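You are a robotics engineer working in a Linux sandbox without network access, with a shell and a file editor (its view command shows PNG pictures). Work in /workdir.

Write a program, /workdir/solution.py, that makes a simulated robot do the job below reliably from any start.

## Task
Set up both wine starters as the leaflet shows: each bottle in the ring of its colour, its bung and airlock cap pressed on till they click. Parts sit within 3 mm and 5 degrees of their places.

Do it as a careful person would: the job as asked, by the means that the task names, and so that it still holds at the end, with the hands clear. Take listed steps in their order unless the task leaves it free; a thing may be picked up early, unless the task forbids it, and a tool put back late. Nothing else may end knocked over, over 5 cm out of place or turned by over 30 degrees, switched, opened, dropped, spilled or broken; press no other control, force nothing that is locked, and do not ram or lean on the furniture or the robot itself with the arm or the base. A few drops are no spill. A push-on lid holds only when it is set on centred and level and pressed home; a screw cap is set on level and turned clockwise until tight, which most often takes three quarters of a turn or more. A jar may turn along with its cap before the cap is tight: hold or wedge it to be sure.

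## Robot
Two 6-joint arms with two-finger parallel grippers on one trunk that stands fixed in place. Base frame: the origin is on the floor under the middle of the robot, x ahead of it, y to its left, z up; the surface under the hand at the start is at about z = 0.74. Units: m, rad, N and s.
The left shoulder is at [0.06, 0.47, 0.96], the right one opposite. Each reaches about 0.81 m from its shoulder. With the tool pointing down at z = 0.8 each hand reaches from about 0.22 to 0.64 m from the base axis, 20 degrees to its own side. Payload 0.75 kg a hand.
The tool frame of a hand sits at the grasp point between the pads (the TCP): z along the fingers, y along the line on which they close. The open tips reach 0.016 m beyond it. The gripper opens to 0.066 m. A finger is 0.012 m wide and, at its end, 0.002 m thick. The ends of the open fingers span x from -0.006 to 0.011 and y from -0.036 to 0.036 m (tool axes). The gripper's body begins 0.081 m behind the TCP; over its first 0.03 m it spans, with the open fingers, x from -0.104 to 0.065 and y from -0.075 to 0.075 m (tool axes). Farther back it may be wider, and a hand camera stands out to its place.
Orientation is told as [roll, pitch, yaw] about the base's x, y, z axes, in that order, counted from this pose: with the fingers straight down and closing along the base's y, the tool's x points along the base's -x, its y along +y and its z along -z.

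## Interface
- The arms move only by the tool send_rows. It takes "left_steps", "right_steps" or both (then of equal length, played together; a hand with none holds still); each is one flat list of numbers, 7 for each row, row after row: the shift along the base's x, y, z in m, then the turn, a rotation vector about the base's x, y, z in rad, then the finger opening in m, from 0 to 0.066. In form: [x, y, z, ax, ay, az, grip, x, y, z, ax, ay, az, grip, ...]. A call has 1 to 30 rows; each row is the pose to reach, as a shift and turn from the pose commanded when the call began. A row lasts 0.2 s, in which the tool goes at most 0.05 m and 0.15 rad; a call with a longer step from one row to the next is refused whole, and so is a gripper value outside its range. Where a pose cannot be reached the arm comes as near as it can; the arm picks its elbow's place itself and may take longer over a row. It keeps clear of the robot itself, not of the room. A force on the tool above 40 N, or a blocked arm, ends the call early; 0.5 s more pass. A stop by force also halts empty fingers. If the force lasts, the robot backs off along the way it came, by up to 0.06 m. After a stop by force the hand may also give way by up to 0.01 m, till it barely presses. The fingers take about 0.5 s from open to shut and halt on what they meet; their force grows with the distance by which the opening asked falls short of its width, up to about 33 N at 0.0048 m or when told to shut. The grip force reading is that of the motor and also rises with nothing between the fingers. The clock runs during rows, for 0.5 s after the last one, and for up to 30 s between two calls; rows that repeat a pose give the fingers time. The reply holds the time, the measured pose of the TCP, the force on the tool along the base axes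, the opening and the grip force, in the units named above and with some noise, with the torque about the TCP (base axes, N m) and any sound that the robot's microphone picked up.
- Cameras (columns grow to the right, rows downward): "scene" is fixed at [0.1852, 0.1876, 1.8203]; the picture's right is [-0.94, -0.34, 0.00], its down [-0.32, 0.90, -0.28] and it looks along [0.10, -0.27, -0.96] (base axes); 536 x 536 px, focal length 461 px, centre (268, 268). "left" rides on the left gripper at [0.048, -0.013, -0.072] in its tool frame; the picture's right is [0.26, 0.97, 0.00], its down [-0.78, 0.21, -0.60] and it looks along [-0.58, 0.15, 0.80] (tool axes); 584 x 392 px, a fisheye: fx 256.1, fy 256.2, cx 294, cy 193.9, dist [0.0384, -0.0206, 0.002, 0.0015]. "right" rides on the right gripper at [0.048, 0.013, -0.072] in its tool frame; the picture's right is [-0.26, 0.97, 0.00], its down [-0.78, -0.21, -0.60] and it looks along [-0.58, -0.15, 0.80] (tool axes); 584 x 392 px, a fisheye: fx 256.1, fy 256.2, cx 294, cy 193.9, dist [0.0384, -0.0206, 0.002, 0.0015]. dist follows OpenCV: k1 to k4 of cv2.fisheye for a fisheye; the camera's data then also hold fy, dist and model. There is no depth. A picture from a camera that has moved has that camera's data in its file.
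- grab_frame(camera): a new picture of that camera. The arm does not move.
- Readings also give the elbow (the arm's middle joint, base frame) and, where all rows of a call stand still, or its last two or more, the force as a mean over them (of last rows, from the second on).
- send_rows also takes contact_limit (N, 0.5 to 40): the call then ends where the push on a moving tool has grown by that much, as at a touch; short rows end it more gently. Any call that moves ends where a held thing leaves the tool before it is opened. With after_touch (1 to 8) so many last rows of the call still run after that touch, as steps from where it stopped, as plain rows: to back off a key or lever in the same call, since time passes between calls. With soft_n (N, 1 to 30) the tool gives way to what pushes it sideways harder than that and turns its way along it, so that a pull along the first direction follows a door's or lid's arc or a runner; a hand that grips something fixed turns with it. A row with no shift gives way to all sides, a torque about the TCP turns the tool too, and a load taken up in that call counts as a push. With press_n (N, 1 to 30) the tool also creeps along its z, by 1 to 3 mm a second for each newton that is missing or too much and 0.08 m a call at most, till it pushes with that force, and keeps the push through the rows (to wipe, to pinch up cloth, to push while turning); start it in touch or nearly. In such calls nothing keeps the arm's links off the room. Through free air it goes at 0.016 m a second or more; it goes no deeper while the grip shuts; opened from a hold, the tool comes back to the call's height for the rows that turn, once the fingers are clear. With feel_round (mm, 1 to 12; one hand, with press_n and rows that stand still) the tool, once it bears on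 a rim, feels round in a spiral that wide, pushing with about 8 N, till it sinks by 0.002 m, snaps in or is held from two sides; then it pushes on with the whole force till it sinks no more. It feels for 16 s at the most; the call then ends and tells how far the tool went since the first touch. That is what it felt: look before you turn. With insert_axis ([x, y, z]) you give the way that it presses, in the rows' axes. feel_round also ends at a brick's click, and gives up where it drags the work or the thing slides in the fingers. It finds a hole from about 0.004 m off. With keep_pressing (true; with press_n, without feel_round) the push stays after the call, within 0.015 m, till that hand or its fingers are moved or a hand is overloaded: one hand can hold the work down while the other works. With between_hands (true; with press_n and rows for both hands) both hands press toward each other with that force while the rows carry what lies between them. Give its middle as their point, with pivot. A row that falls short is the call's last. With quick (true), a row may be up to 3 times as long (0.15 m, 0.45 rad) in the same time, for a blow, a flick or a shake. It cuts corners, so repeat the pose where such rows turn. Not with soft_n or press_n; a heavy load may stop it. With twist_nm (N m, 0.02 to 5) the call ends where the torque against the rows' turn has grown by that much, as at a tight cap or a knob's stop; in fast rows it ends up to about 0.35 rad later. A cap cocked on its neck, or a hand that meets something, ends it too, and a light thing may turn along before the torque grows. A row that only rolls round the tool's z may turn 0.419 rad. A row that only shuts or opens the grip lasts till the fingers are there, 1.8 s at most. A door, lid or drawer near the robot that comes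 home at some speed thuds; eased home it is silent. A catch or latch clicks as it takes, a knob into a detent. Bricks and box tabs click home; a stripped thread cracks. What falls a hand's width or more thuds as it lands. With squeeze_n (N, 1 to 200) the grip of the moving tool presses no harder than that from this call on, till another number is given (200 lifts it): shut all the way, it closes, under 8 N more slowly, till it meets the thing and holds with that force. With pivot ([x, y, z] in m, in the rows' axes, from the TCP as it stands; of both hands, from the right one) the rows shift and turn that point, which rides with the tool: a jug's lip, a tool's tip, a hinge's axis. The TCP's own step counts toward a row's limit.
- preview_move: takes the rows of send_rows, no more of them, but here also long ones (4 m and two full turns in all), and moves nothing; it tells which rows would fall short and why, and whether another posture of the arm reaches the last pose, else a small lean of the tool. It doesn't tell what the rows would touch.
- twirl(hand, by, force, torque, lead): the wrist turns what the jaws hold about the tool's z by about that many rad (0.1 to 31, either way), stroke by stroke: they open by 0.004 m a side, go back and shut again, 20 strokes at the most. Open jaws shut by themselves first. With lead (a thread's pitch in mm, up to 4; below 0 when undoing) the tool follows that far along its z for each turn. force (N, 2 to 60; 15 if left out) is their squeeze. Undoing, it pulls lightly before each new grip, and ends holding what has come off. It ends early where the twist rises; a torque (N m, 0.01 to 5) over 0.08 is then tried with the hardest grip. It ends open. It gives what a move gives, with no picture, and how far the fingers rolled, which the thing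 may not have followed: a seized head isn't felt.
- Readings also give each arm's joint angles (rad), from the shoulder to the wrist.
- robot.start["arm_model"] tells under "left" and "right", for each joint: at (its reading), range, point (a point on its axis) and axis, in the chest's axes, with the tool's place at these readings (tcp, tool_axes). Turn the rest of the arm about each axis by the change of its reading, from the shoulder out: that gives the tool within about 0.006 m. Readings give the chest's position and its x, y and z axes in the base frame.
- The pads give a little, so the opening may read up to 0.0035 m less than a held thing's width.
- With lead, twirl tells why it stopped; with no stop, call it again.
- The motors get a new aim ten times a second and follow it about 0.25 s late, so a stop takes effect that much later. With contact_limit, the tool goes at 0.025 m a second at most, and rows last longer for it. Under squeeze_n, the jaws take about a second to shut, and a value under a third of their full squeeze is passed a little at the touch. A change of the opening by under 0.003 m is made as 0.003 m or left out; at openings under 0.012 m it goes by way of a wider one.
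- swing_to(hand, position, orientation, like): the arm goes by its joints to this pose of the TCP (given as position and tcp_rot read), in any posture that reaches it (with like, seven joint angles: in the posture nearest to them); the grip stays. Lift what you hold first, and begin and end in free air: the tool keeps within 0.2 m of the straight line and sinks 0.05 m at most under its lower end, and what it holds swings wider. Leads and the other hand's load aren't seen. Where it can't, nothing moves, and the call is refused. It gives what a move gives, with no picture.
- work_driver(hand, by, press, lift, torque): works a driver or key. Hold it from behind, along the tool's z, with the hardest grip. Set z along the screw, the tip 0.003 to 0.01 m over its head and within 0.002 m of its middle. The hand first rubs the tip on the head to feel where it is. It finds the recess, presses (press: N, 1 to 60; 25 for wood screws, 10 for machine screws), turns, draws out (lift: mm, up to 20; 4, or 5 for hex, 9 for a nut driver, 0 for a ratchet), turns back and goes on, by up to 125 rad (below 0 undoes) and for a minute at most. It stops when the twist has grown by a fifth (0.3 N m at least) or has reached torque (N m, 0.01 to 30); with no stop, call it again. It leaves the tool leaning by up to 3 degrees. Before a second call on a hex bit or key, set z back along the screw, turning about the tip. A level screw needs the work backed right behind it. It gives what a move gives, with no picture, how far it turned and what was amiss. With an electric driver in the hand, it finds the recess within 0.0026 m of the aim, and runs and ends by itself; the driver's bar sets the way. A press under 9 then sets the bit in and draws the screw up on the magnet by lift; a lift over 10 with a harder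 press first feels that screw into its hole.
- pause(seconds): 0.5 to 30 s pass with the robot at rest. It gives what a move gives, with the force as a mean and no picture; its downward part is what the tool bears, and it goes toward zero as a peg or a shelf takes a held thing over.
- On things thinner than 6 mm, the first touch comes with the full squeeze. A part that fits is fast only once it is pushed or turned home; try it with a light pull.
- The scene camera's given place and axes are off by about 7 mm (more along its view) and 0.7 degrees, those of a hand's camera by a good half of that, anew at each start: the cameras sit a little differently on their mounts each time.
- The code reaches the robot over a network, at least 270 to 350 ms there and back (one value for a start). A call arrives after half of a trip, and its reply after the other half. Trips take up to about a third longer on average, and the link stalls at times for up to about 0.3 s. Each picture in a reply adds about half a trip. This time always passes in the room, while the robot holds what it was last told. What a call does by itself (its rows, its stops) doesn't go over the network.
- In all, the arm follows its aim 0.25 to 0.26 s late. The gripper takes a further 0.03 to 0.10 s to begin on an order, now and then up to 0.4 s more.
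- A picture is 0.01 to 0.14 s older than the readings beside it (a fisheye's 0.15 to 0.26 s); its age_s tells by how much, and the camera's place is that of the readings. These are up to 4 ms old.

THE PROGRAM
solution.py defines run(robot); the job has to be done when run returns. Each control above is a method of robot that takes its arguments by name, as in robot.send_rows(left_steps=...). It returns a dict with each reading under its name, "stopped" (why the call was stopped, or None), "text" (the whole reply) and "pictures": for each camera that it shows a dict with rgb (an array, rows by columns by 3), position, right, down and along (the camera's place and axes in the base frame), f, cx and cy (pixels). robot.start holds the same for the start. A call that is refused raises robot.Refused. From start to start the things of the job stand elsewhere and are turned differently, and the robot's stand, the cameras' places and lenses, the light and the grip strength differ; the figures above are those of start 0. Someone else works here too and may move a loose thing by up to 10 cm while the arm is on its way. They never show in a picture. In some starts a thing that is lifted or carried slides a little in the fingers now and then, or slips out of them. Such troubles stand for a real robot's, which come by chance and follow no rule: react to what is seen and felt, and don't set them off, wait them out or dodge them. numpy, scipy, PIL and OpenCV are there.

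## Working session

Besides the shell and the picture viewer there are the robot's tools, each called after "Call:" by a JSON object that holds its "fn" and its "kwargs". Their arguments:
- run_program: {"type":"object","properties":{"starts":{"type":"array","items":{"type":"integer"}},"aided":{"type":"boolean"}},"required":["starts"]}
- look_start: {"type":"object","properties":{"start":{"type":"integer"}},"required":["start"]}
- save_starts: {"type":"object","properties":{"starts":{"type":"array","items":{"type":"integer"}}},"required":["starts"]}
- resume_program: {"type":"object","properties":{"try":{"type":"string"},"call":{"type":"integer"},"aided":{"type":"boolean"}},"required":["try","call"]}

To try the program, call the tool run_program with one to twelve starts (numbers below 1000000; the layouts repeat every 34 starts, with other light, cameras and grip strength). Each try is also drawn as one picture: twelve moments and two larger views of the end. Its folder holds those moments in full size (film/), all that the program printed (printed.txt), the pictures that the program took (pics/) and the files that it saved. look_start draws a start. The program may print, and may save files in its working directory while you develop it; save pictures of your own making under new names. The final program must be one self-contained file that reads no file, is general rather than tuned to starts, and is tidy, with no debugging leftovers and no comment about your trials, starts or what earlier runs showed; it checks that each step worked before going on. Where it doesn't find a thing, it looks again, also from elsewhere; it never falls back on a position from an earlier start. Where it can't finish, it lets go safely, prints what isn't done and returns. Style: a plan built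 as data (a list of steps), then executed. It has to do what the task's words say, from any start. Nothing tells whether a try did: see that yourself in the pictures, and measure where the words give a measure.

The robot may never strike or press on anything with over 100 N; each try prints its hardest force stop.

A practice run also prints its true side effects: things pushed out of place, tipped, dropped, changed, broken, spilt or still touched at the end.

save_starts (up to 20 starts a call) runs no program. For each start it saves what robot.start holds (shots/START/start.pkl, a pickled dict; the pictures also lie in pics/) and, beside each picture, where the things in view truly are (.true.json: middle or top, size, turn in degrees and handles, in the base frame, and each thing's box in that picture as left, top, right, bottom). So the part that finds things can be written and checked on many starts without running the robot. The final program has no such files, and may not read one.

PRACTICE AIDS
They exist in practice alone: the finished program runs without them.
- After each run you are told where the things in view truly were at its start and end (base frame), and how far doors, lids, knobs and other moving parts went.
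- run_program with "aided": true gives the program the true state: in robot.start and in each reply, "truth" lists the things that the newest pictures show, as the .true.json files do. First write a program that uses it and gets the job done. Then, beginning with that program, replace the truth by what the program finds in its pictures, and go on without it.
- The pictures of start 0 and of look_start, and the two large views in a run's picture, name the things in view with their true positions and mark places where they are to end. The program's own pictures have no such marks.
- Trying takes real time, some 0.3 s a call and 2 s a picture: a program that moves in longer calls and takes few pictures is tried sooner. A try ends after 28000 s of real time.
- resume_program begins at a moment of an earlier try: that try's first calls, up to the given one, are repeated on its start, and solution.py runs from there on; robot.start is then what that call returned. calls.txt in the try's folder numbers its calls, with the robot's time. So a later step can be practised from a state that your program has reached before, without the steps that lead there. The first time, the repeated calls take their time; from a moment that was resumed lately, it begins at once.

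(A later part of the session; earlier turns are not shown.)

View /workdir/v/leaf1.png

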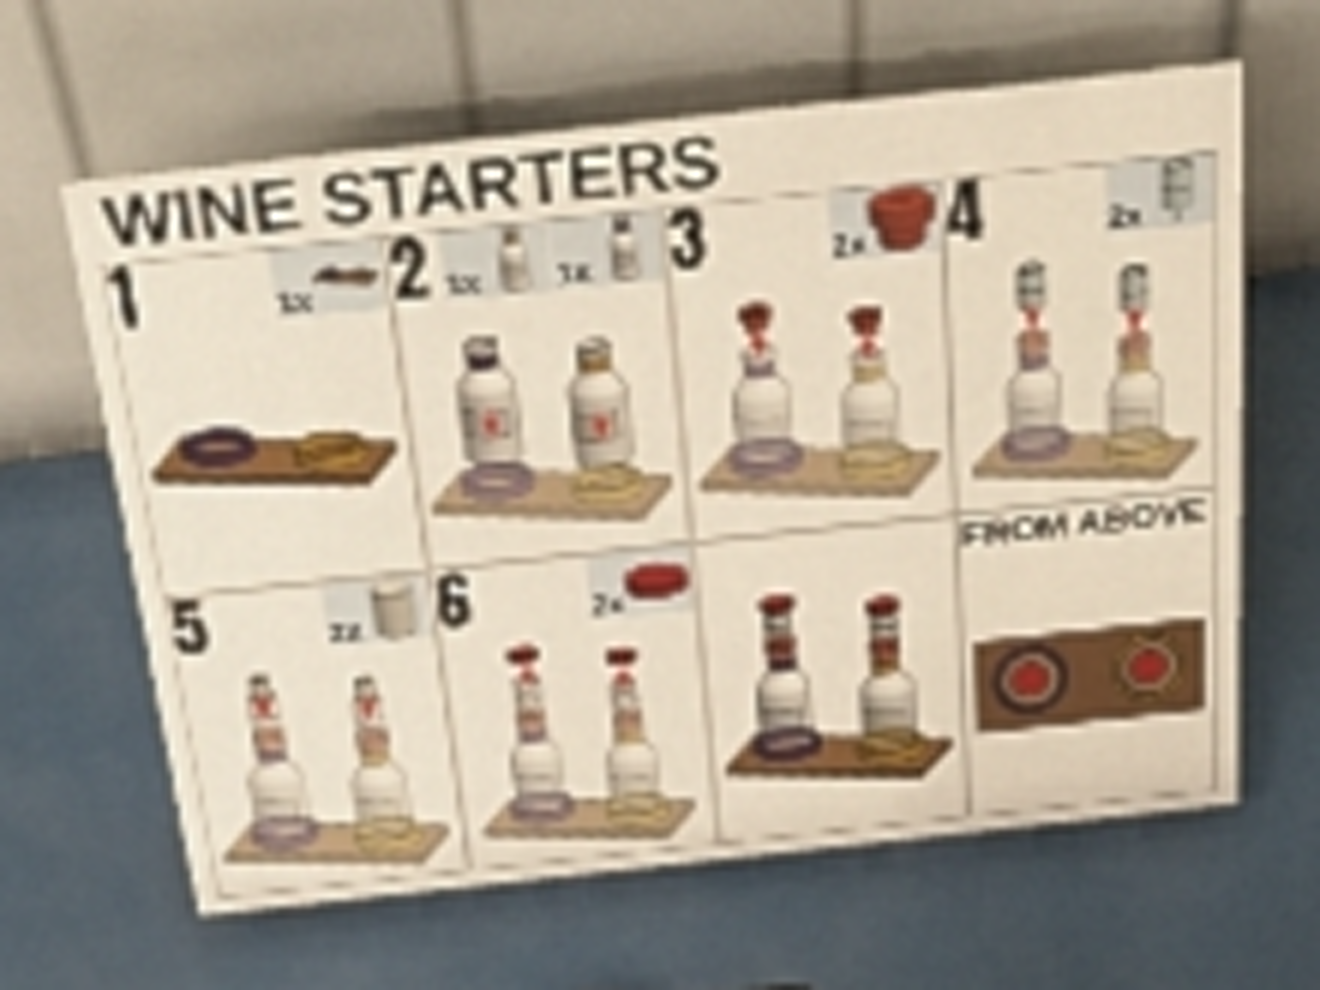

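View /workdir/v/sheet0.png

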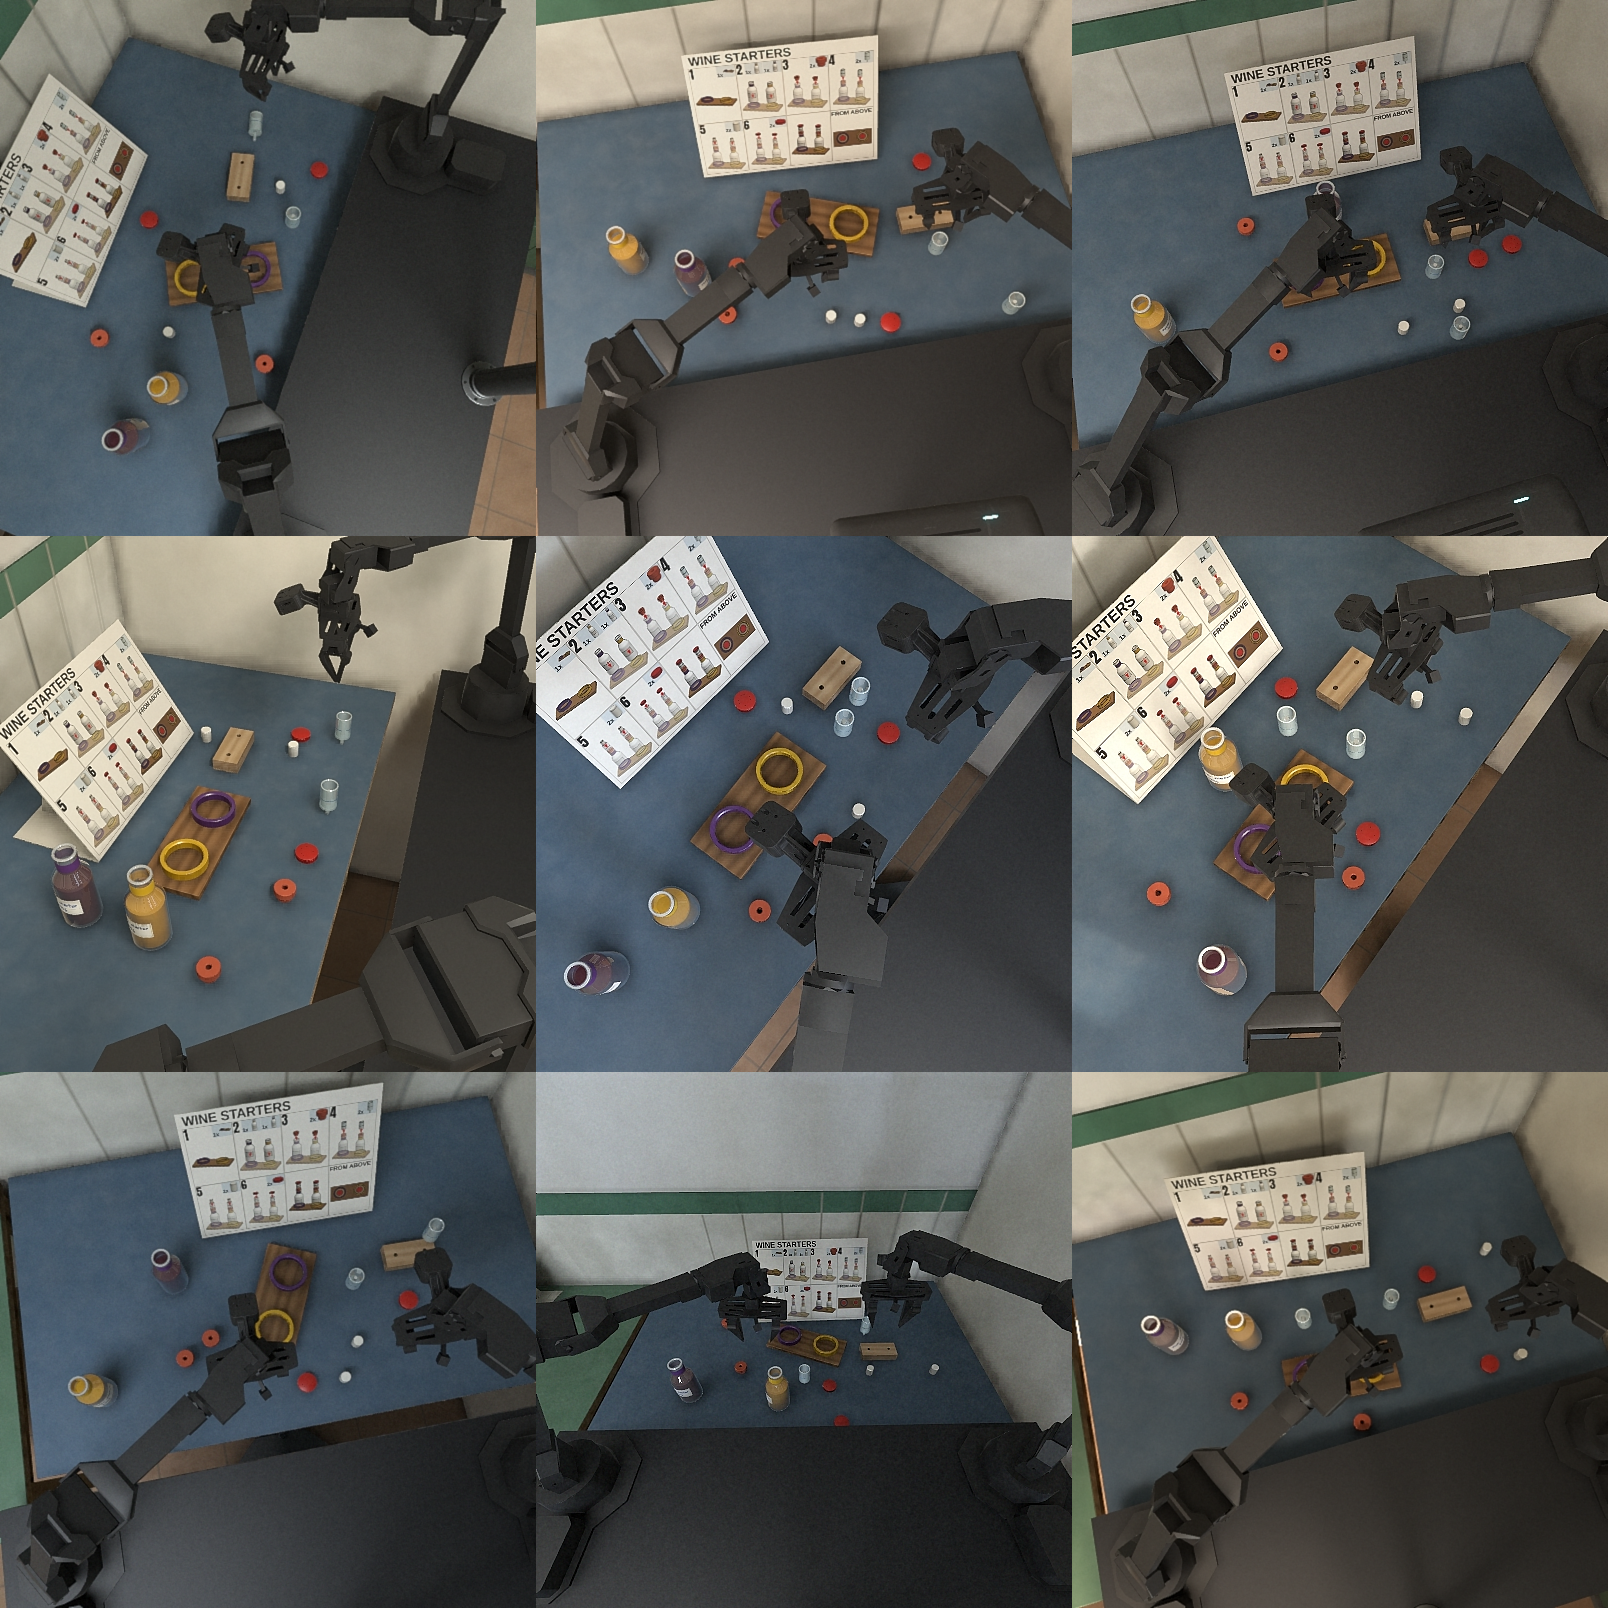

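```bash
cd /workdir; python3 - <<'E'
import json,pickle
import numpy as np
for i in range(34):
    T={}
    for c in ['scene','left','right']:
        for t in json.load(open(f'/workdir/shots/{i}/pics/000_{c}.true.json'))['things']:
            T[(t['name'],tuple(t['centre']))]=t
    o=[]
    for k,t in sorted(T.items()):
        n={'bottle board':'BRD','plum starter bottle':'P','apple starter bottle':'A','airlock':'L','airlock bell':'be','bored bung':'bu','airlock cap':'c','drilled block':'blk'}.get(k[0],k[0])
        s=f"{n}({t['centre'][0]:.2f},{t['centre'][1]:.2f}"
        if n in('BRD','blk') or t['tilt']: s+=f",y{t['yaw']:.0f}"
        if t['tilt']: s+=f",T{t['tilt']}"
        o.append(s+')')
    print(i,len(T),' '.join(o))
S={}
for i in range(34):
    for t in json.load(open(f'/workdir/shots/{i}/pics/000_scene.true.json'))['things']:
        S.setdefault((t['name'],tuple(t['size']),tuple(t['foot_top_z']),t['tilt']),[]).append(i)
for k,v in sorted(S.items()): print(k,len(v))
E
```

```text
0 12 L(0.29,-0.23) L(0.46,-0.46,y16,T90) be(0.34,-0.32) be(0.46,0.12) c(0.27,-0.40) c(0.62,-0.13) A(0.41,0.23) bu(0.23,0.11) bu(0.61,0.18) BRD(0.40,-0.06,y28) blk(0.45,-0.31,y-76) P(0.45,0.35)
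1 12 L(0.24,-0.41) L(0.40,-0.28) be(0.27,-0.08) be(0.29,-0.02) c(0.25,-0.14) c(0.63,-0.30) A(0.50,0.40) bu(0.33,0.21) bu(0.43,0.17) BRD(0.52,-0.03,y-110) blk(0.48,-0.28,y-90) P(0.42,0.27)
2 12 L(0.24,-0.25) L(0.38,-0.24) be(0.28,-0.14) be(0.29,-0.28) c(0.40,-0.36) c(0.41,-0.45) A(0.41,0.37) bu(0.29,0.13) bu(0.60,0.14) BRD(0.45,-0.04,y-90) blk(0.48,-0.33,y-90) P(0.58,-0.05)
3 13 L(0.34,-0.15) L(0.36,-0.38) be(0.46,-0.31) be(0.66,-0.31) c(0.35,-0.03) c(0.46,-0.38) A(0.56,0.22) bu(0.37,0.08) bu(0.44,0.27) BRD(0.57,-0.01,y88) blk(0.58,-0.28,y-90) mould end(0.49,0.99) P(0.70,0.21)
4 12 L(0.45,-0.20) L(0.47,-0.27) be(0.33,-0.09) be(0.57,-0.17) c(0.38,-0.25) c(0.64,-0.13) A(0.47,0.26) bu(0.34,0.00) bu(0.35,0.17) BRD(0.48,0.01,y-88) blk(0.54,-0.28,y-90) P(0.49,0.41)
5 12 L(0.43,-0.16) L(0.56,-0.12) be(0.30,-0.34) be(0.40,-0.32) c(0.32,-0.04) c(0.62,-0.19) A(0.60,0.02) bu(0.29,0.04) bu(0.55,0.26) BRD(0.45,0.03,y-89) blk(0.54,-0.28,y-90) P(0.37,0.30)
6 12 L(0.53,-0.22) L(0.61,-0.42,y-19,T4) be(0.32,-0.15) be(0.39,-0.20) c(0.32,-0.07) c(0.47,-0.34) A(0.39,0.40) bu(0.43,0.20) bu(0.46,0.13) BRD(0.52,-0.04,y156) blk(0.58,-0.36,y-91) P(0.62,0.20)
7 12 L(0.37,-0.01) L(0.58,-0.24) be(0.40,-0.45) be(0.40,-0.23) c(0.23,-0.12) c(0.35,-0.09) A(0.30,0.07) bu(0.42,0.20) bu(0.63,0.28) BRD(0.53,-0.03,y-112) blk(0.48,-0.28,y-90) P(0.34,0.34)
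8 12 L(0.47,-0.14) L(0.48,0.07) be(0.26,-0.41) be(0.55,-0.42) c(0.26,-0.33) c(0.53,-0.26) A(0.49,0.21) bu(0.21,0.00) bu(0.34,0.26) BRD(0.34,0.02,y-94) blk(0.43,-0.28,y-90) P(0.53,0.39)
9 12 L(0.27,-0.06) L(0.35,-0.31) be(0.44,-0.39) be(0.49,-0.15) c(0.31,-0.41) c(0.34,-0.17) A(0.35,0.31) bu(0.28,0.03) bu(0.55,0.10) BRD(0.49,-0.02,y-177) blk(0.48,-0.28,y-90) P(0.41,0.19)
10 13 L(0.31,-0.34) L(0.48,-0.17) be(0.27,-0.15) be(0.54,-0.09) c(0.22,0.03) c(0.53,-0.33) A(0.41,0.32) bu(0.24,0.29) bu(0.24,0.10) BRD(0.39,0.01,y-82) blk(0.43,-0.28,y-90) P(0.53,0.18) starters leaflet(0.71,-0.10)
11 13 L(0.51,-0.41) L(0.55,-0.17) be(0.27,-0.04) be(0.30,-0.16) c(0.30,-0.45) c(0.37,-0.36) A(0.53,0.21) bu(0.34,0.08) bu(0.36,0.20) BRD(0.45,-0.06,y-178) blk(0.48,-0.28,y-90) P(0.57,0.32) starters leaflet(0.73,-0.03)
12 13 L(0.48,-0.24) L(0.73,-0.32) be(0.32,0.04) be(0.46,-0.10) c(0.40,-0.31) c(0.53,-0.14) A(0.60,0.23) bu(0.35,0.22) bu(0.43,0.23) BRD(0.54,0.02,y12) blk(0.58,-0.28,y-90) mould end(0.49,0.99) P(0.60,0.39)
13 12 L(0.46,-0.43) L(0.56,0.00) be(0.26,-0.16) be(0.58,-0.20) c(0.30,-0.28) c(0.61,-0.11) A(0.53,0.29) bu(0.32,-0.05) bu(0.41,0.21) BRD(0.44,-0.04,y-84) blk(0.54,-0.33,y-90) P(0.59,0.14)
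14 12 L(0.52,-0.14) L(0.65,-0.24) be(0.29,-0.19) be(0.54,-0.07) c(0.36,-0.27) c(0.44,-0.42) A(0.59,0.20) bu(0.44,0.27) bu(0.57,0.28) BRD(0.39,0.06,y103) blk(0.54,-0.28,y-90) P(0.61,0.08)
15 12 L(0.30,-0.48) L(0.68,-0.27) be(0.40,-0.38) be(0.42,-0.44) c(0.28,-0.41) c(0.37,-0.23) A(0.44,0.26) bu(0.35,0.02) bu(0.35,0.17) BRD(0.54,-0.03,y133) blk(0.54,-0.33,y-90) P(0.49,0.37)
16 12 L(0.37,-0.34) L(0.51,-0.38) be(0.29,-0.14) be(0.40,0.03) c(0.24,-0.20) c(0.24,-0.06) A(0.44,0.27) bu(0.43,0.09) bu(0.49,0.04) BRD(0.49,-0.08,y3) blk(0.48,-0.28,y-90) P(0.30,0.15)
17 12 L(0.57,-0.35) L(0.63,-0.20) be(0.24,-0.28) be(0.44,0.05) c(0.28,-0.10) c(0.34,-0.31) A(0.51,0.13) bu(0.40,0.42) bu(0.56,0.25) BRD(0.49,-0.06,y1) blk(0.48,-0.28,y-90) P(0.27,0.22)
18 13 L(0.25,-0.41) L(0.41,-0.36) be(0.26,-0.13) be(0.55,-0.15) c(0.34,-0.18) c(0.56,-0.21) A(0.48,0.24) bu(0.25,-0.02) bu(0.32,0.26) BRD(0.42,0.03,y-102) blk(0.48,-0.28,y-90) P(0.53,0.44) starters leaflet(0.73,-0.07)
19 12 L(0.24,-0.24) L(0.46,-0.38) be(0.30,-0.06) be(0.56,-0.19) c(0.39,-0.33) c(0.54,-0.12) A(0.55,0.18) bu(0.28,0.16) bu(0.53,0.27) BRD(0.43,-0.01,y-91) blk(0.48,-0.28,y-90) P(0.39,0.28)
20 13 L(0.27,-0.19) L(0.59,-0.31) be(0.32,-0.17) be(0.69,-0.17) c(0.25,-0.39) c(0.43,-0.39) A(0.34,0.29) bu(0.25,-0.07) bu(0.56,0.24) BRD(0.41,0.06,y-78) blk(0.48,-0.28,y-90) P(0.24,0.09) starters leaflet(0.72,0.09)
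21 12 L(0.30,-0.44) L(0.62,-0.22) be(0.29,-0.02) be(0.39,-0.20) c(0.30,-0.34) c(0.41,-0.43) A(0.58,0.12) bu(0.35,-0.04) bu(0.49,0.29) BRD(0.54,-0.06,y-13) blk(0.54,-0.33,y-90) P(0.31,0.24)
22 13 L(0.25,-0.20) L(0.39,-0.27) be(0.40,-0.32) be(0.57,-0.19) c(0.39,-0.20) c(0.63,-0.21) A(0.50,0.18) bu(0.25,0.33) bu(0.28,0.20) BRD(0.39,-0.02,y142) blk(0.48,-0.28,y-90) P(0.45,0.43) starters leaflet(0.70,0.10)
23 12 L(0.47,-0.17) L(0.59,-0.14) be(0.48,-0.39) be(0.71,-0.33) c(0.37,-0.23) c(0.42,-0.31) A(0.34,0.04) bu(0.43,0.29) bu(0.46,-0.02) BRD(0.55,0.10,y5) blk(0.54,-0.28,y-90) P(0.52,0.25)
24 13 L(0.40,-0.19) L(0.56,-0.12) be(0.31,-0.06) be(0.38,-0.39) c(0.27,-0.14) c(0.32,-0.29) A(0.49,0.21) bu(0.31,0.07) bu(0.35,0.26) BRD(0.44,0.02,y-92) blk(0.48,-0.28,y-90) P(0.41,0.42) starters leaflet(0.74,-0.08)
25 13 L(0.43,-0.19) L(0.51,-0.11) be(0.44,-0.05) be(0.50,-0.22) c(0.35,-0.07) c(0.59,-0.09) A(0.28,0.02) bu(0.21,0.40) bu(0.31,0.34) BRD(0.42,0.19,y-168) blk(0.61,0.01,y-45) P(0.28,0.51) starters leaflet(0.58,0.41)
26 12 L(0.37,-0.37) L(0.59,-0.03) be(0.26,-0.24) be(0.34,0.11) c(0.54,-0.14) c(0.59,-0.33) A(0.44,0.20) bu(0.24,0.33) bu(0.24,0.09) BRD(0.42,-0.06,y-91) blk(0.48,-0.28,y-90) P(0.53,0.20)
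27 12 L(0.40,-0.14) L(0.41,-0.41) be(0.26,0.09) be(0.30,-0.27) c(0.26,-0.39) c(0.39,-0.26) A(0.26,0.27) bu(0.48,0.16) bu(0.61,0.31) BRD(0.46,-0.02,y-167) blk(0.48,-0.33,y-90) P(0.42,0.28)
28 12 L(0.40,-0.20) L(0.53,-0.06) be(0.33,-0.21) be(0.39,-0.37) c(0.24,-0.26) c(0.50,-0.41) A(0.58,0.20) bu(0.44,0.24) bu(0.54,0.10) BRD(0.36,0.01,y109) blk(0.48,-0.28,y-90) P(0.48,0.35)
29 13 L(0.33,-0.33) L(0.56,-0.32) be(0.25,-0.28) be(0.52,-0.09) c(0.33,-0.47) c(0.49,-0.20) A(0.41,0.27) bu(0.22,0.04) bu(0.29,0.14) BRD(0.36,-0.07,y-91) blk(0.43,-0.33,y-90) P(0.49,-0.00) starters leaflet(0.70,-0.17)
30 13 L(0.28,-0.18) L(0.36,-0.25) be(0.30,-0.35) be(0.50,-0.13) c(0.23,-0.26) c(0.36,-0.40) A(0.23,0.21) bu(0.32,0.03) bu(0.37,0.17) BRD(0.32,-0.07,y1) blk(0.43,-0.28,y-90) P(0.37,0.33) starters leaflet(0.68,0.03)
31 13 L(0.28,-0.10) L(0.30,-0.31) be(0.24,0.18) be(0.53,-0.06) c(0.33,-0.39) c(0.50,-0.41) A(0.22,0.38) bu(0.34,0.15) bu(0.45,0.25) BRD(0.38,-0.03,y-88) blk(0.43,-0.28,y-90) P(0.52,0.15) starters leaflet(0.71,0.01)
32 13 L(0.54,-0.01) L(0.61,-0.12) be(0.24,-0.20) be(0.56,-0.44) c(0.31,-0.06) c(0.60,-0.26) A(0.46,0.17) bu(0.31,0.25) bu(0.50,0.07) BRD(0.42,-0.10,y-90) blk(0.48,-0.38,y-90) P(0.59,0.18) starters leaflet(0.77,-0.13)
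33 13 L(0.39,-0.25) L(0.56,-0.06) be(0.24,-0.07) be(0.57,-0.33) c(0.29,-0.13) c(0.35,-0.33) A(0.31,0.10) bu(0.23,0.14) bu(0.50,0.30) BRD(0.45,-0.04,y-86) blk(0.48,-0.33,y-90) P(0.31,0.33) starters leaflet(0.71,-0.09)
('airlock', (0.035, 0.035, 0.078), (0.733, 0.782), 90) 1
('airlock', (0.035, 0.035, 0.078), (0.74, 0.818), 0) 66
('airlock', (0.035, 0.035, 0.078), (0.742, 0.823), 4) 1
('airlock bell', (0.022, 0.022, 0.03), (0.74, 0.77), 0) 68
('airlock cap', (0.043, 0.043, 0.012), (0.74, 0.752), 0) 68
('apple starter bottle', (0.068, 0.068, 0.158), (0.74, 0.898), 0) 34
('bored bung', (0.039, 0.037, 0.029), (0.74, 0.769), 0) 68
('bottle board', (0.27, 0.12, 0.032), (0.74, 0.772), 0) 34
('drilled block', (0.12, 0.056, 0.028), (0.74, 0.768), 0) 34
('mould end', (0.012, 0.069, 0.052), (0.74, 0.792), 0) 2
('plum starter bottle', (0.068, 0.068, 0.158), (0.74, 0.898), 0) 34
('starters leaflet', (0.42, 0.193, 0.265), (0.74, 1.005), 0) 12
```

View /workdir/v/sheet9.png

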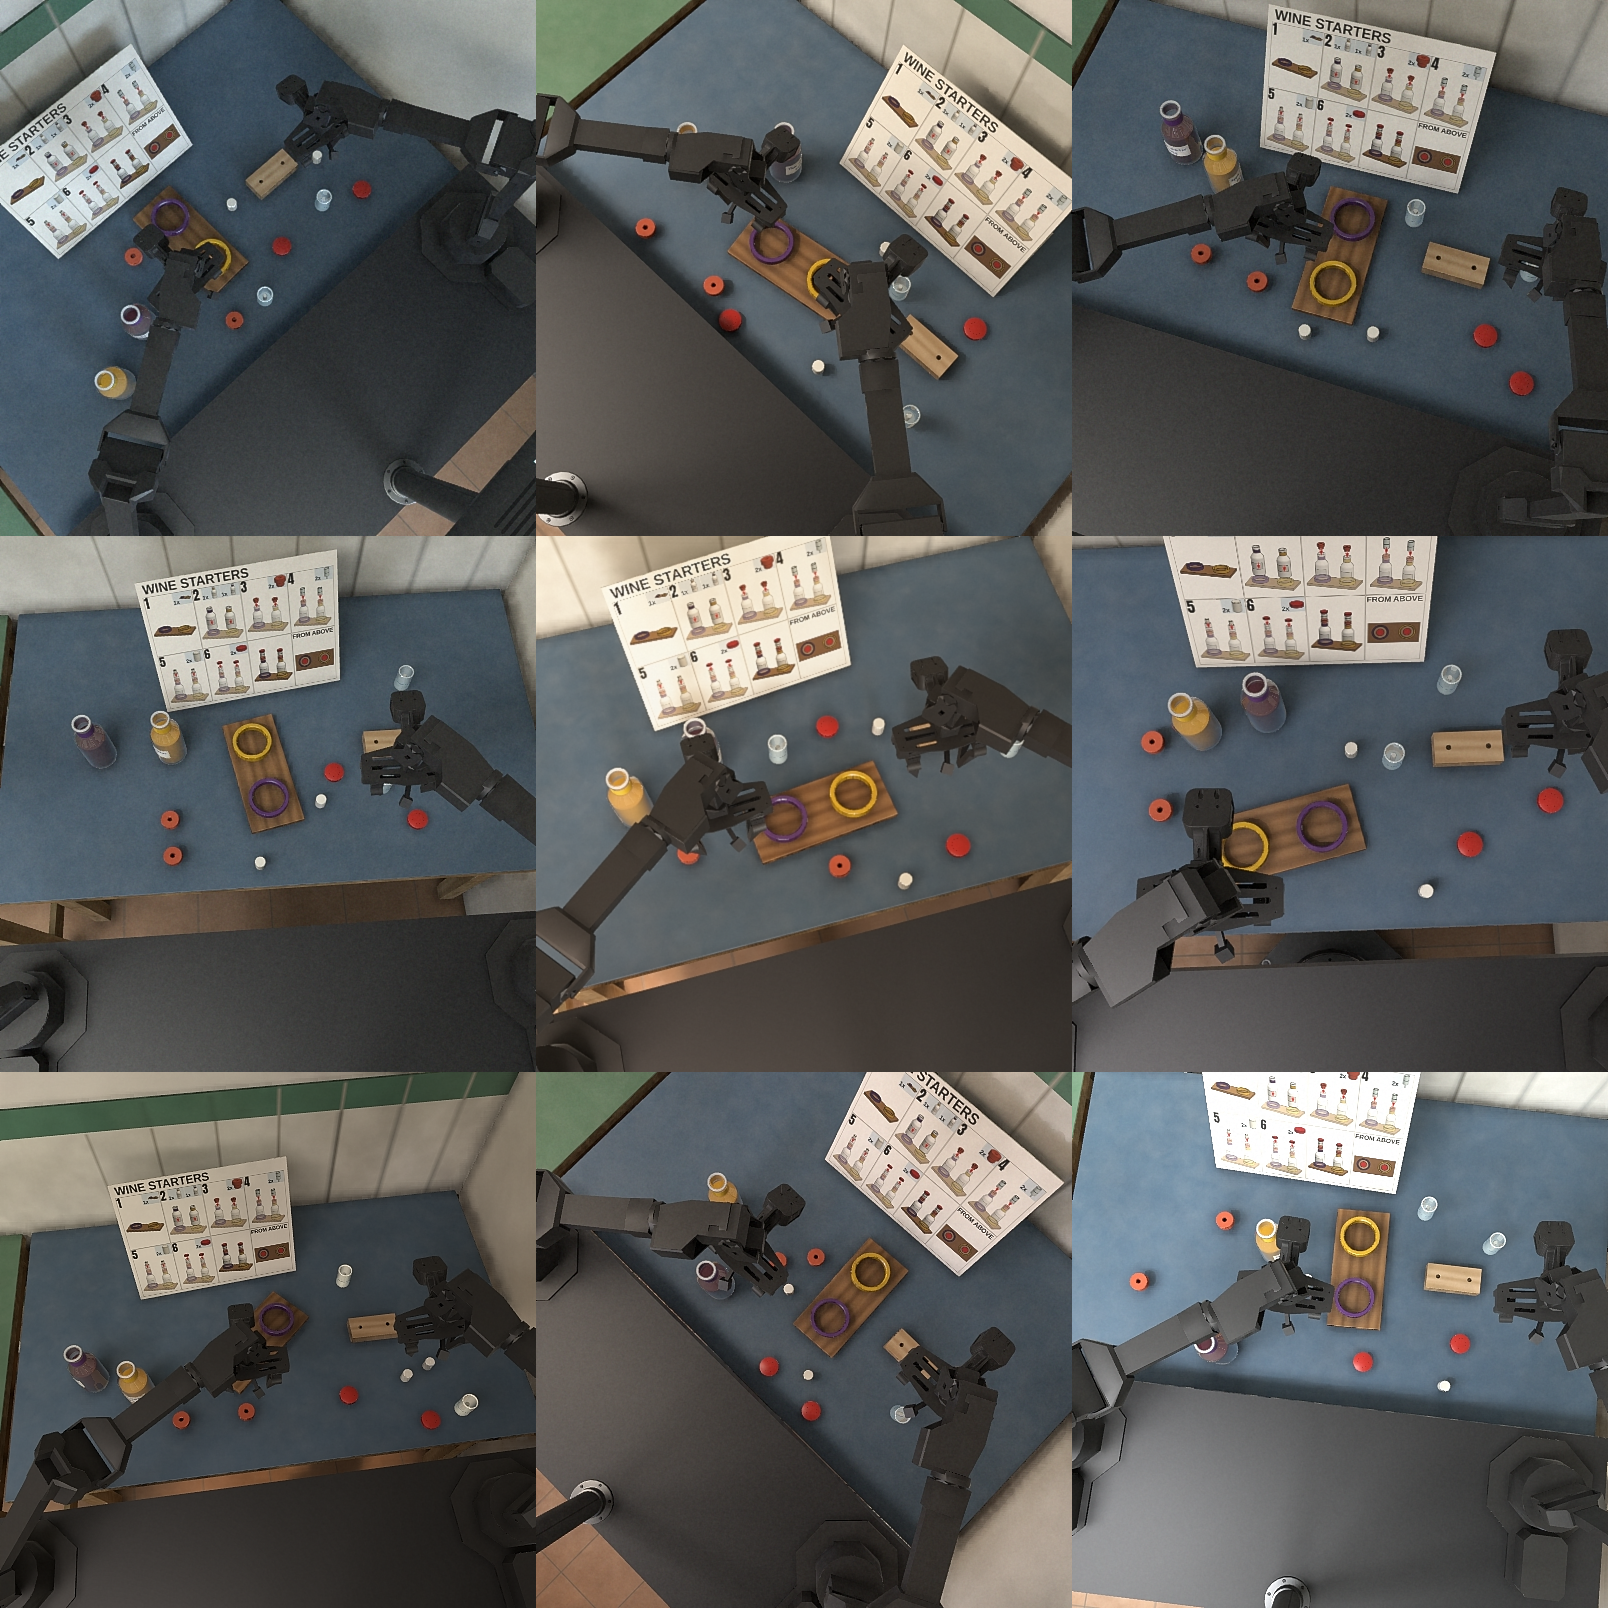

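View /workdir/v/sheet18.png

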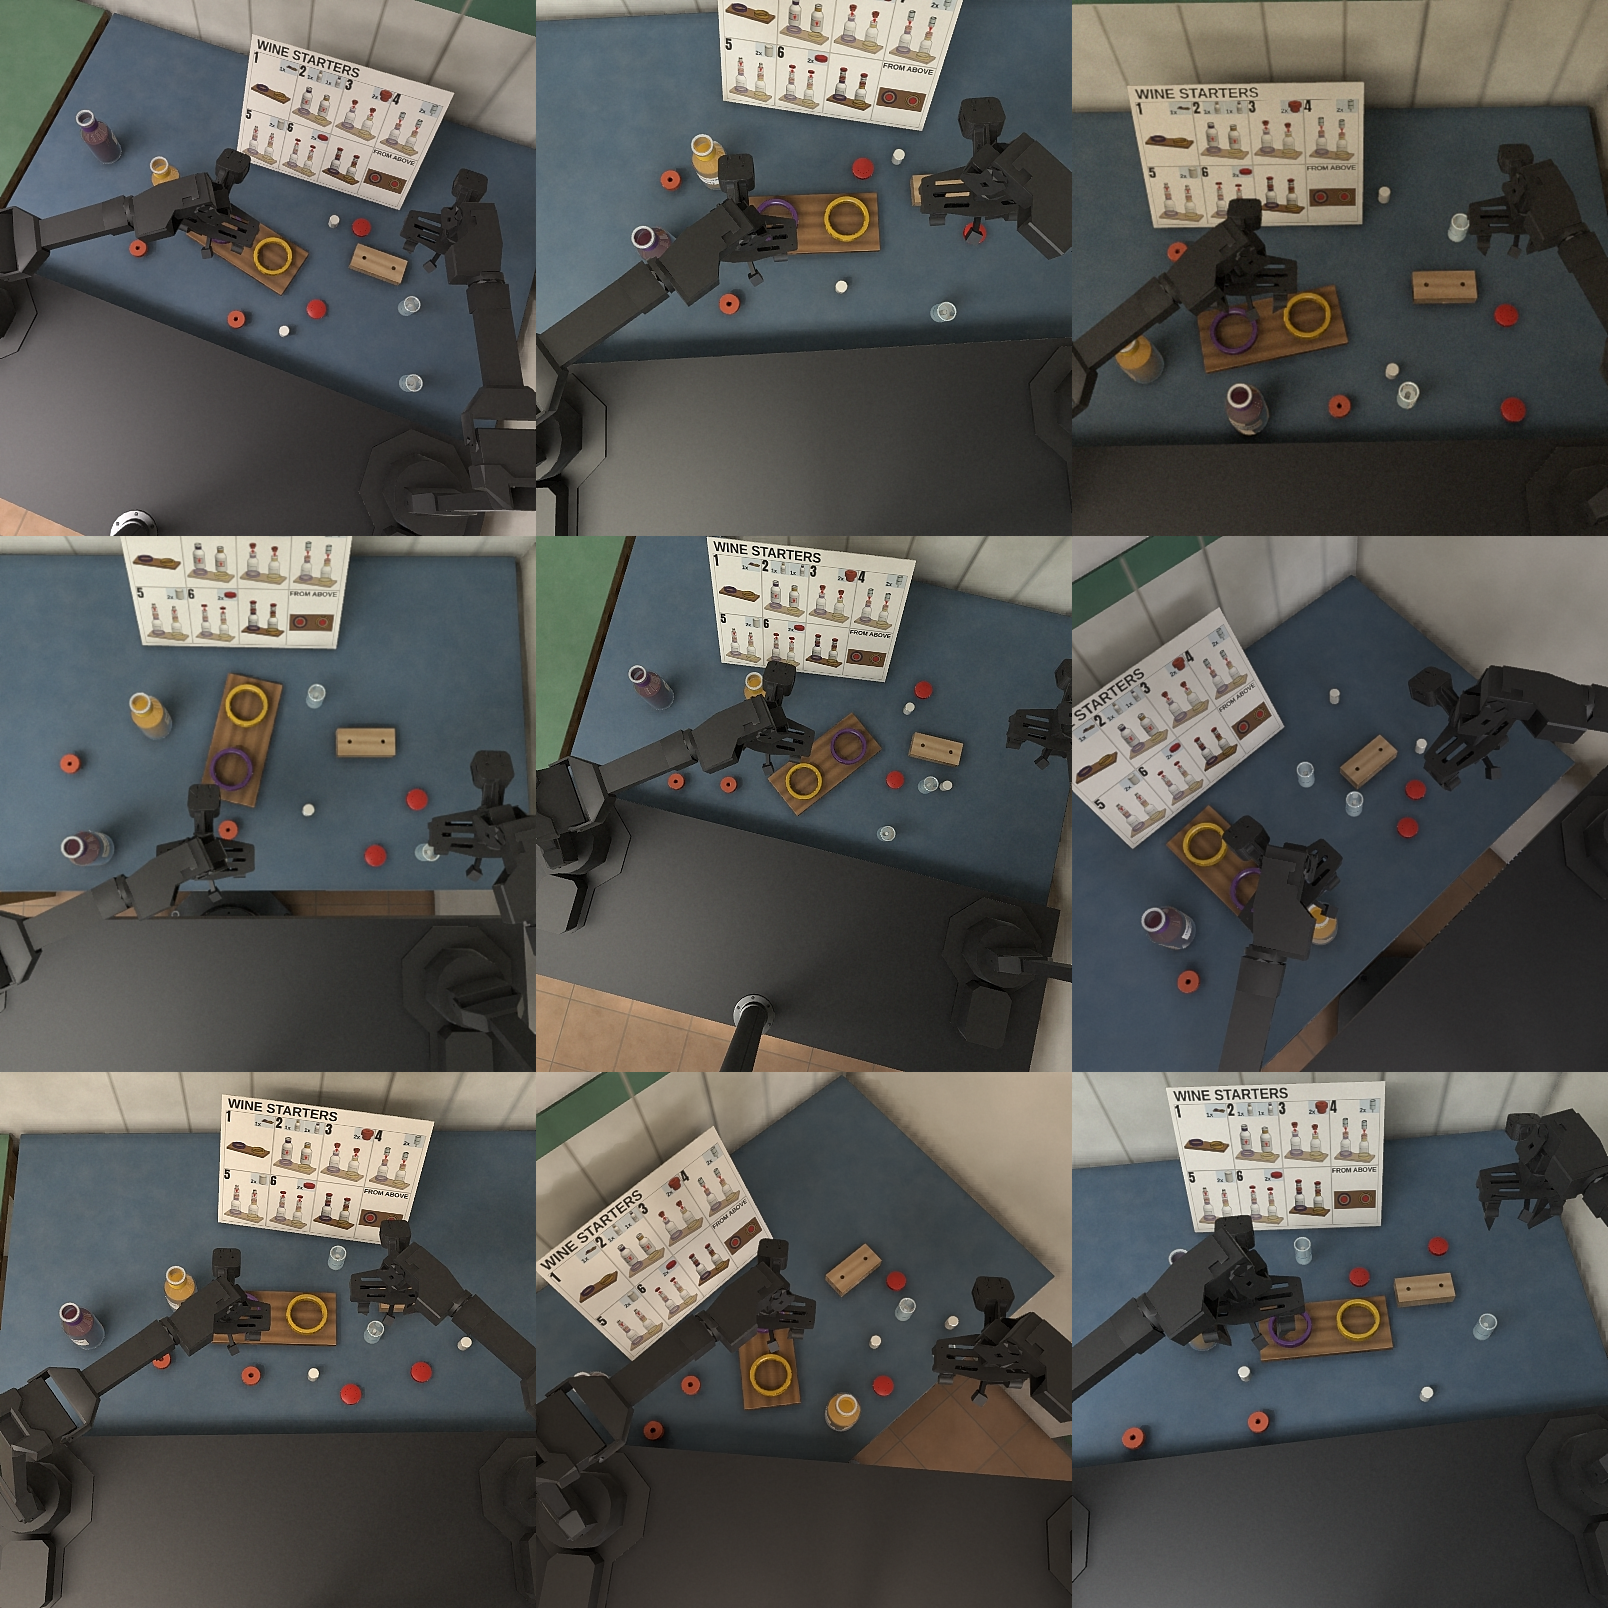

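```bash
cd /workdir; python3 - <<'E'
import json,pickle
for i in range(34):
    for t in json.load(open(f'/workdir/shots/{i}/pics/000_scene.true.json'))['things']:
        if t['name']=='starters leaflet': print(i,t)
s=pickle.load(open('shots/6/start.pkl','rb'))
print([t for t in json.load(open(f'/workdir/shots/6/pics/000_scene.true.json'))['things'] if t['name'] in('airlock','drilled block')])
E
```

```text
10 {'name': 'starters leaflet', 'centre': [0.71, -0.103, 0.873], 'size': [0.42, 0.193, 0.265], 'yaw': -91.0, 'tilt': 0, 'foot_top_z': [0.74, 1.005], 'box': [304, 45, 536, 297]}
11 {'name': 'starters leaflet', 'centre': [0.73, -0.029, 0.873], 'size': [0.42, 0.193, 0.265], 'yaw': -88.0, 'tilt': 0, 'foot_top_z': [0.74, 1.005], 'box': [188, 4, 424, 194]}
18 {'name': 'starters leaflet', 'centre': [0.726, -0.071, 0.873], 'size': [0.42, 0.193, 0.265], 'yaw': -88.0, 'tilt': 0, 'foot_top_z': [0.74, 1.005], 'box': [237, 34, 454, 210]}
20 {'name': 'starters leaflet', 'centre': [0.725, 0.089, 0.873], 'size': [0.42, 0.193, 0.265], 'yaw': -90.0, 'tilt': 0, 'foot_top_z': [0.74, 1.005], 'box': [55, 82, 292, 228]}
22 {'name': 'starters leaflet', 'centre': [0.699, 0.105, 0.873], 'size': [0.42, 0.193, 0.265], 'yaw': -83.0, 'tilt': 0, 'foot_top_z': [0.74, 1.005], 'box': [171, 0, 380, 146]}
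24 {'name': 'starters leaflet', 'centre': [0.738, -0.081, 0.873], 'size': [0.42, 0.193, 0.265], 'yaw': -99.0, 'tilt': 0, 'foot_top_z': [0.74, 1.005], 'box': [218, 22, 434, 172]}
25 {'name': 'starters leaflet', 'centre': [0.58, 0.407, 0.873], 'size': [0.42, 0.193, 0.265], 'yaw': -42.0, 'tilt': 0, 'foot_top_z': [0.74, 1.005], 'box': [0, 54, 237, 289]}
29 {'name': 'starters leaflet', 'centre': [0.705, -0.171, 0.873], 'size': [0.42, 0.193, 0.265], 'yaw': -87.0, 'tilt': 0, 'foot_top_z': [0.74, 1.005], 'box': [258, 9, 536, 213]}
30 {'name': 'starters leaflet', 'centre': [0.683, 0.031, 0.873], 'size': [0.42, 0.193, 0.265], 'yaw': -86.0, 'tilt': 0, 'foot_top_z': [0.74, 1.005], 'box': [135, 0, 366, 147]}
31 {'name': 'starters leaflet', 'centre': [0.711, 0.015, 0.873], 'size': [0.42, 0.193, 0.265], 'yaw': -92.0, 'tilt': 0, 'foot_top_z': [0.74, 1.005], 'box': [0, 22, 246, 241]}
32 {'name': 'starters leaflet', 'centre': [0.766, -0.131, 0.873], 'size': [0.42, 0.193, 0.265], 'yaw': -93.0, 'tilt': 0, 'foot_top_z': [0.74, 1.005], 'box': [199, 0, 437, 145]}
33 {'name': 'starters leaflet', 'centre': [0.713, -0.091, 0.873], 'size': [0.42, 0.193, 0.265], 'yaw': -92.0, 'tilt': 0, 'foot_top_z': [0.74, 1.005], 'box': [216, 10, 441, 170]}
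[{'name': 'airlock', 'centre': [0.609, -0.42, 0.783], 'size': [0.035, 0.035, 0.078], 'yaw': -19.0, 'tilt': 4, 'foot_top_z': [0.742, 0.823], 'box': [422, 146, 445, 171]}, {'name': 'airlock', 'centre': [0.53, -0.216, 0.779], 'size': [0.035, 0.035, 0.078], 'yaw': 142.0, 'tilt': 0, 'foot_top_z': [0.74, 0.818], 'box': [345, 196, 365, 218]}, {'name': 'drilled block', 'centre': [0.576, -0.364, 0.754], 'size': [0.12, 0.056, 0.028], 'yaw': -91.0, 'tilt': 0, 'foot_top_z': [0.74, 0.768], 'box': [380, 166, 435, 199]}]
```

```bash
mkdir -p /workdir/dev; cd /workdir; cat > dev/base0.py <<'E'
import numpy as np, pickle, time
from scipy.spatial.transform import Rotation as Rot
R0=np.diag([-1.,1,-1])
def rot_of(rpy): return Rot.from_euler('xyz',rpy).as_matrix()@R0
def rpy_of(R): return Rot.from_matrix(R@R0).as_euler('xyz')
def tool(yaw,pitch): return Rot.from_euler('xyz',[0,-pitch,yaw]).as_matrix()@R0
SH={'left':np.array([.06,.47,.96]),'right':np.array([.06,-.47,.96])}
class B:
    def __init__(s,robot):
        s.r=robot; s.last=dict(robot.start); s.grip={'left':.066,'right':.066}; s.log=[]
    def note(s,tag,rep,show=False):
        s.last.update({k:v for k,v in rep.items() if v is not None})
        s.log.append((tag,rep))
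        if show: print('---',tag,list(rep.keys()),list((rep.get('pictures') or {}).keys())); print(rep['text'])
        return rep
    def pose(s,h): return np.array(s.last[h+'_position']),rot_of(s.last[h+'_tcp_rot'])
    def rel(s,h,d,rv=(0,0,0),grip=None,step=.03,show=False,hold=0,**kw):
        d=np.array(d,float);rv=np.array(rv,float)
        if grip is not None: s.grip[h]=grip
        n=int(max(1,np.ceil(np.linalg.norm(d)/step),np.ceil(np.linalg.norm(rv)/.12)))
        rows=[]
        for i in list(range(1,n+1))+[n]*hold: rows+=list(d*i/n)+list(rv*i/n)+[s.grip[h]]
        return s.note('rel',s.r.send_rows(**{h+'_steps':[float(x) for x in rows]},**kw),show)
    def go(s,h,p,R,**kw):
        p0,Ra=s.pose(h)
        rep=s.rel(h,np.array(p)-p0,Rot.from_matrix(R@Ra.T).as_rotvec(),**kw)
        p1,R1=s.pose(h)
        print('go',h,np.round(p,3),'err mm',np.round((p1-p)*1e3,1),'deg',np.round(np.degrees(Rot.from_matrix(R1@R.T).as_rotvec()),1),rep['stopped'],s.last[h+'_force'],s.last['time_s'])
        return rep
    def pic(s,c,tag='pic',show=False):
        return s.note(tag,s.r.grab_frame(camera=c),show)
    def save(s): pickle.dump([('start',dict(s.r.start))]+s.log,open('log.pkl','wb'))
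def things(rep,name): return [t for t in rep['truth'] if t['name']==name]
E
cat dev/base0.py - > solution.py <<'E'
def run(robot):
    b=B(robot)
    print(robot.start.keys()); print(robot.start['truth'])
    T=robot.start['truth']
    if isinstance(T,dict): T=T['things']
    def view(h,name,k,z,poses):
        c=np.array([t for t in T if t['name']==name][k]['centre'])
        yaw=np.arctan2(*(c-SH[h])[1::-1])
        for pitch,back in poses:
            R=tool(yaw,np.radians(pitch))
            p=np.array([c[0],c[1],z])-back*R[:,2]
            b.go(h,p,R); b.go(h,p,R)
            b.pic(h,name)
        p,R=b.pose(h); b.go(h,[p[0],p[1],.99],R)
    try:
        b.rel('left',[0,0,.02],show=True)
        b.pic('left',show=True)
        print(robot.preview_move(left_steps=[.4,0,0,0,0,0,.066]))
        view('right','airlock',0,.81,[(0,.08),(0,.03),(30,.03),(45,.04)])
        view('right','airlock cap',0,.755,[(0,.06),(25,.03)])
        view('right','airlock bell',0,.765,[(0,.06),(30,.03)])
        b.go('left',[.35,.2,1.02],tool(-.5,0))
        view('left','plum starter bottle',0,.885,[(0,.08),(0,.04),(40,.05),(60,.09)])
        view('left','bored bung',0,.765,[(0,.06),(0,.025),(30,.03)])
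        b.pic('scene')
    finally: b.save()
E
python3 -c "
import json
for t in json.load(open('shots/12/pics/000_scene.true.json'))['things']: print(t['name'],t['centre'])"
```

```text
bottle board [0.536, 0.022, 0.756]
plum starter bottle [0.604, 0.387, 0.819]
airlock [0.733, -0.32, 0.779]
airlock bell [0.455, -0.102, 0.755]
apple starter bottle [0.603, 0.226, 0.819]
airlock [0.477, -0.239, 0.779]
airlock bell [0.323, 0.039, 0.755]
bored bung [0.349, 0.223, 0.754]
airlock cap [0.525, -0.14, 0.746]
bored bung [0.43, 0.228, 0.754]
airlock cap [0.402, -0.311, 0.746]
drilled block [0.585, -0.275, 0.754]
mould end [0.495, 0.99, 0.766]
```

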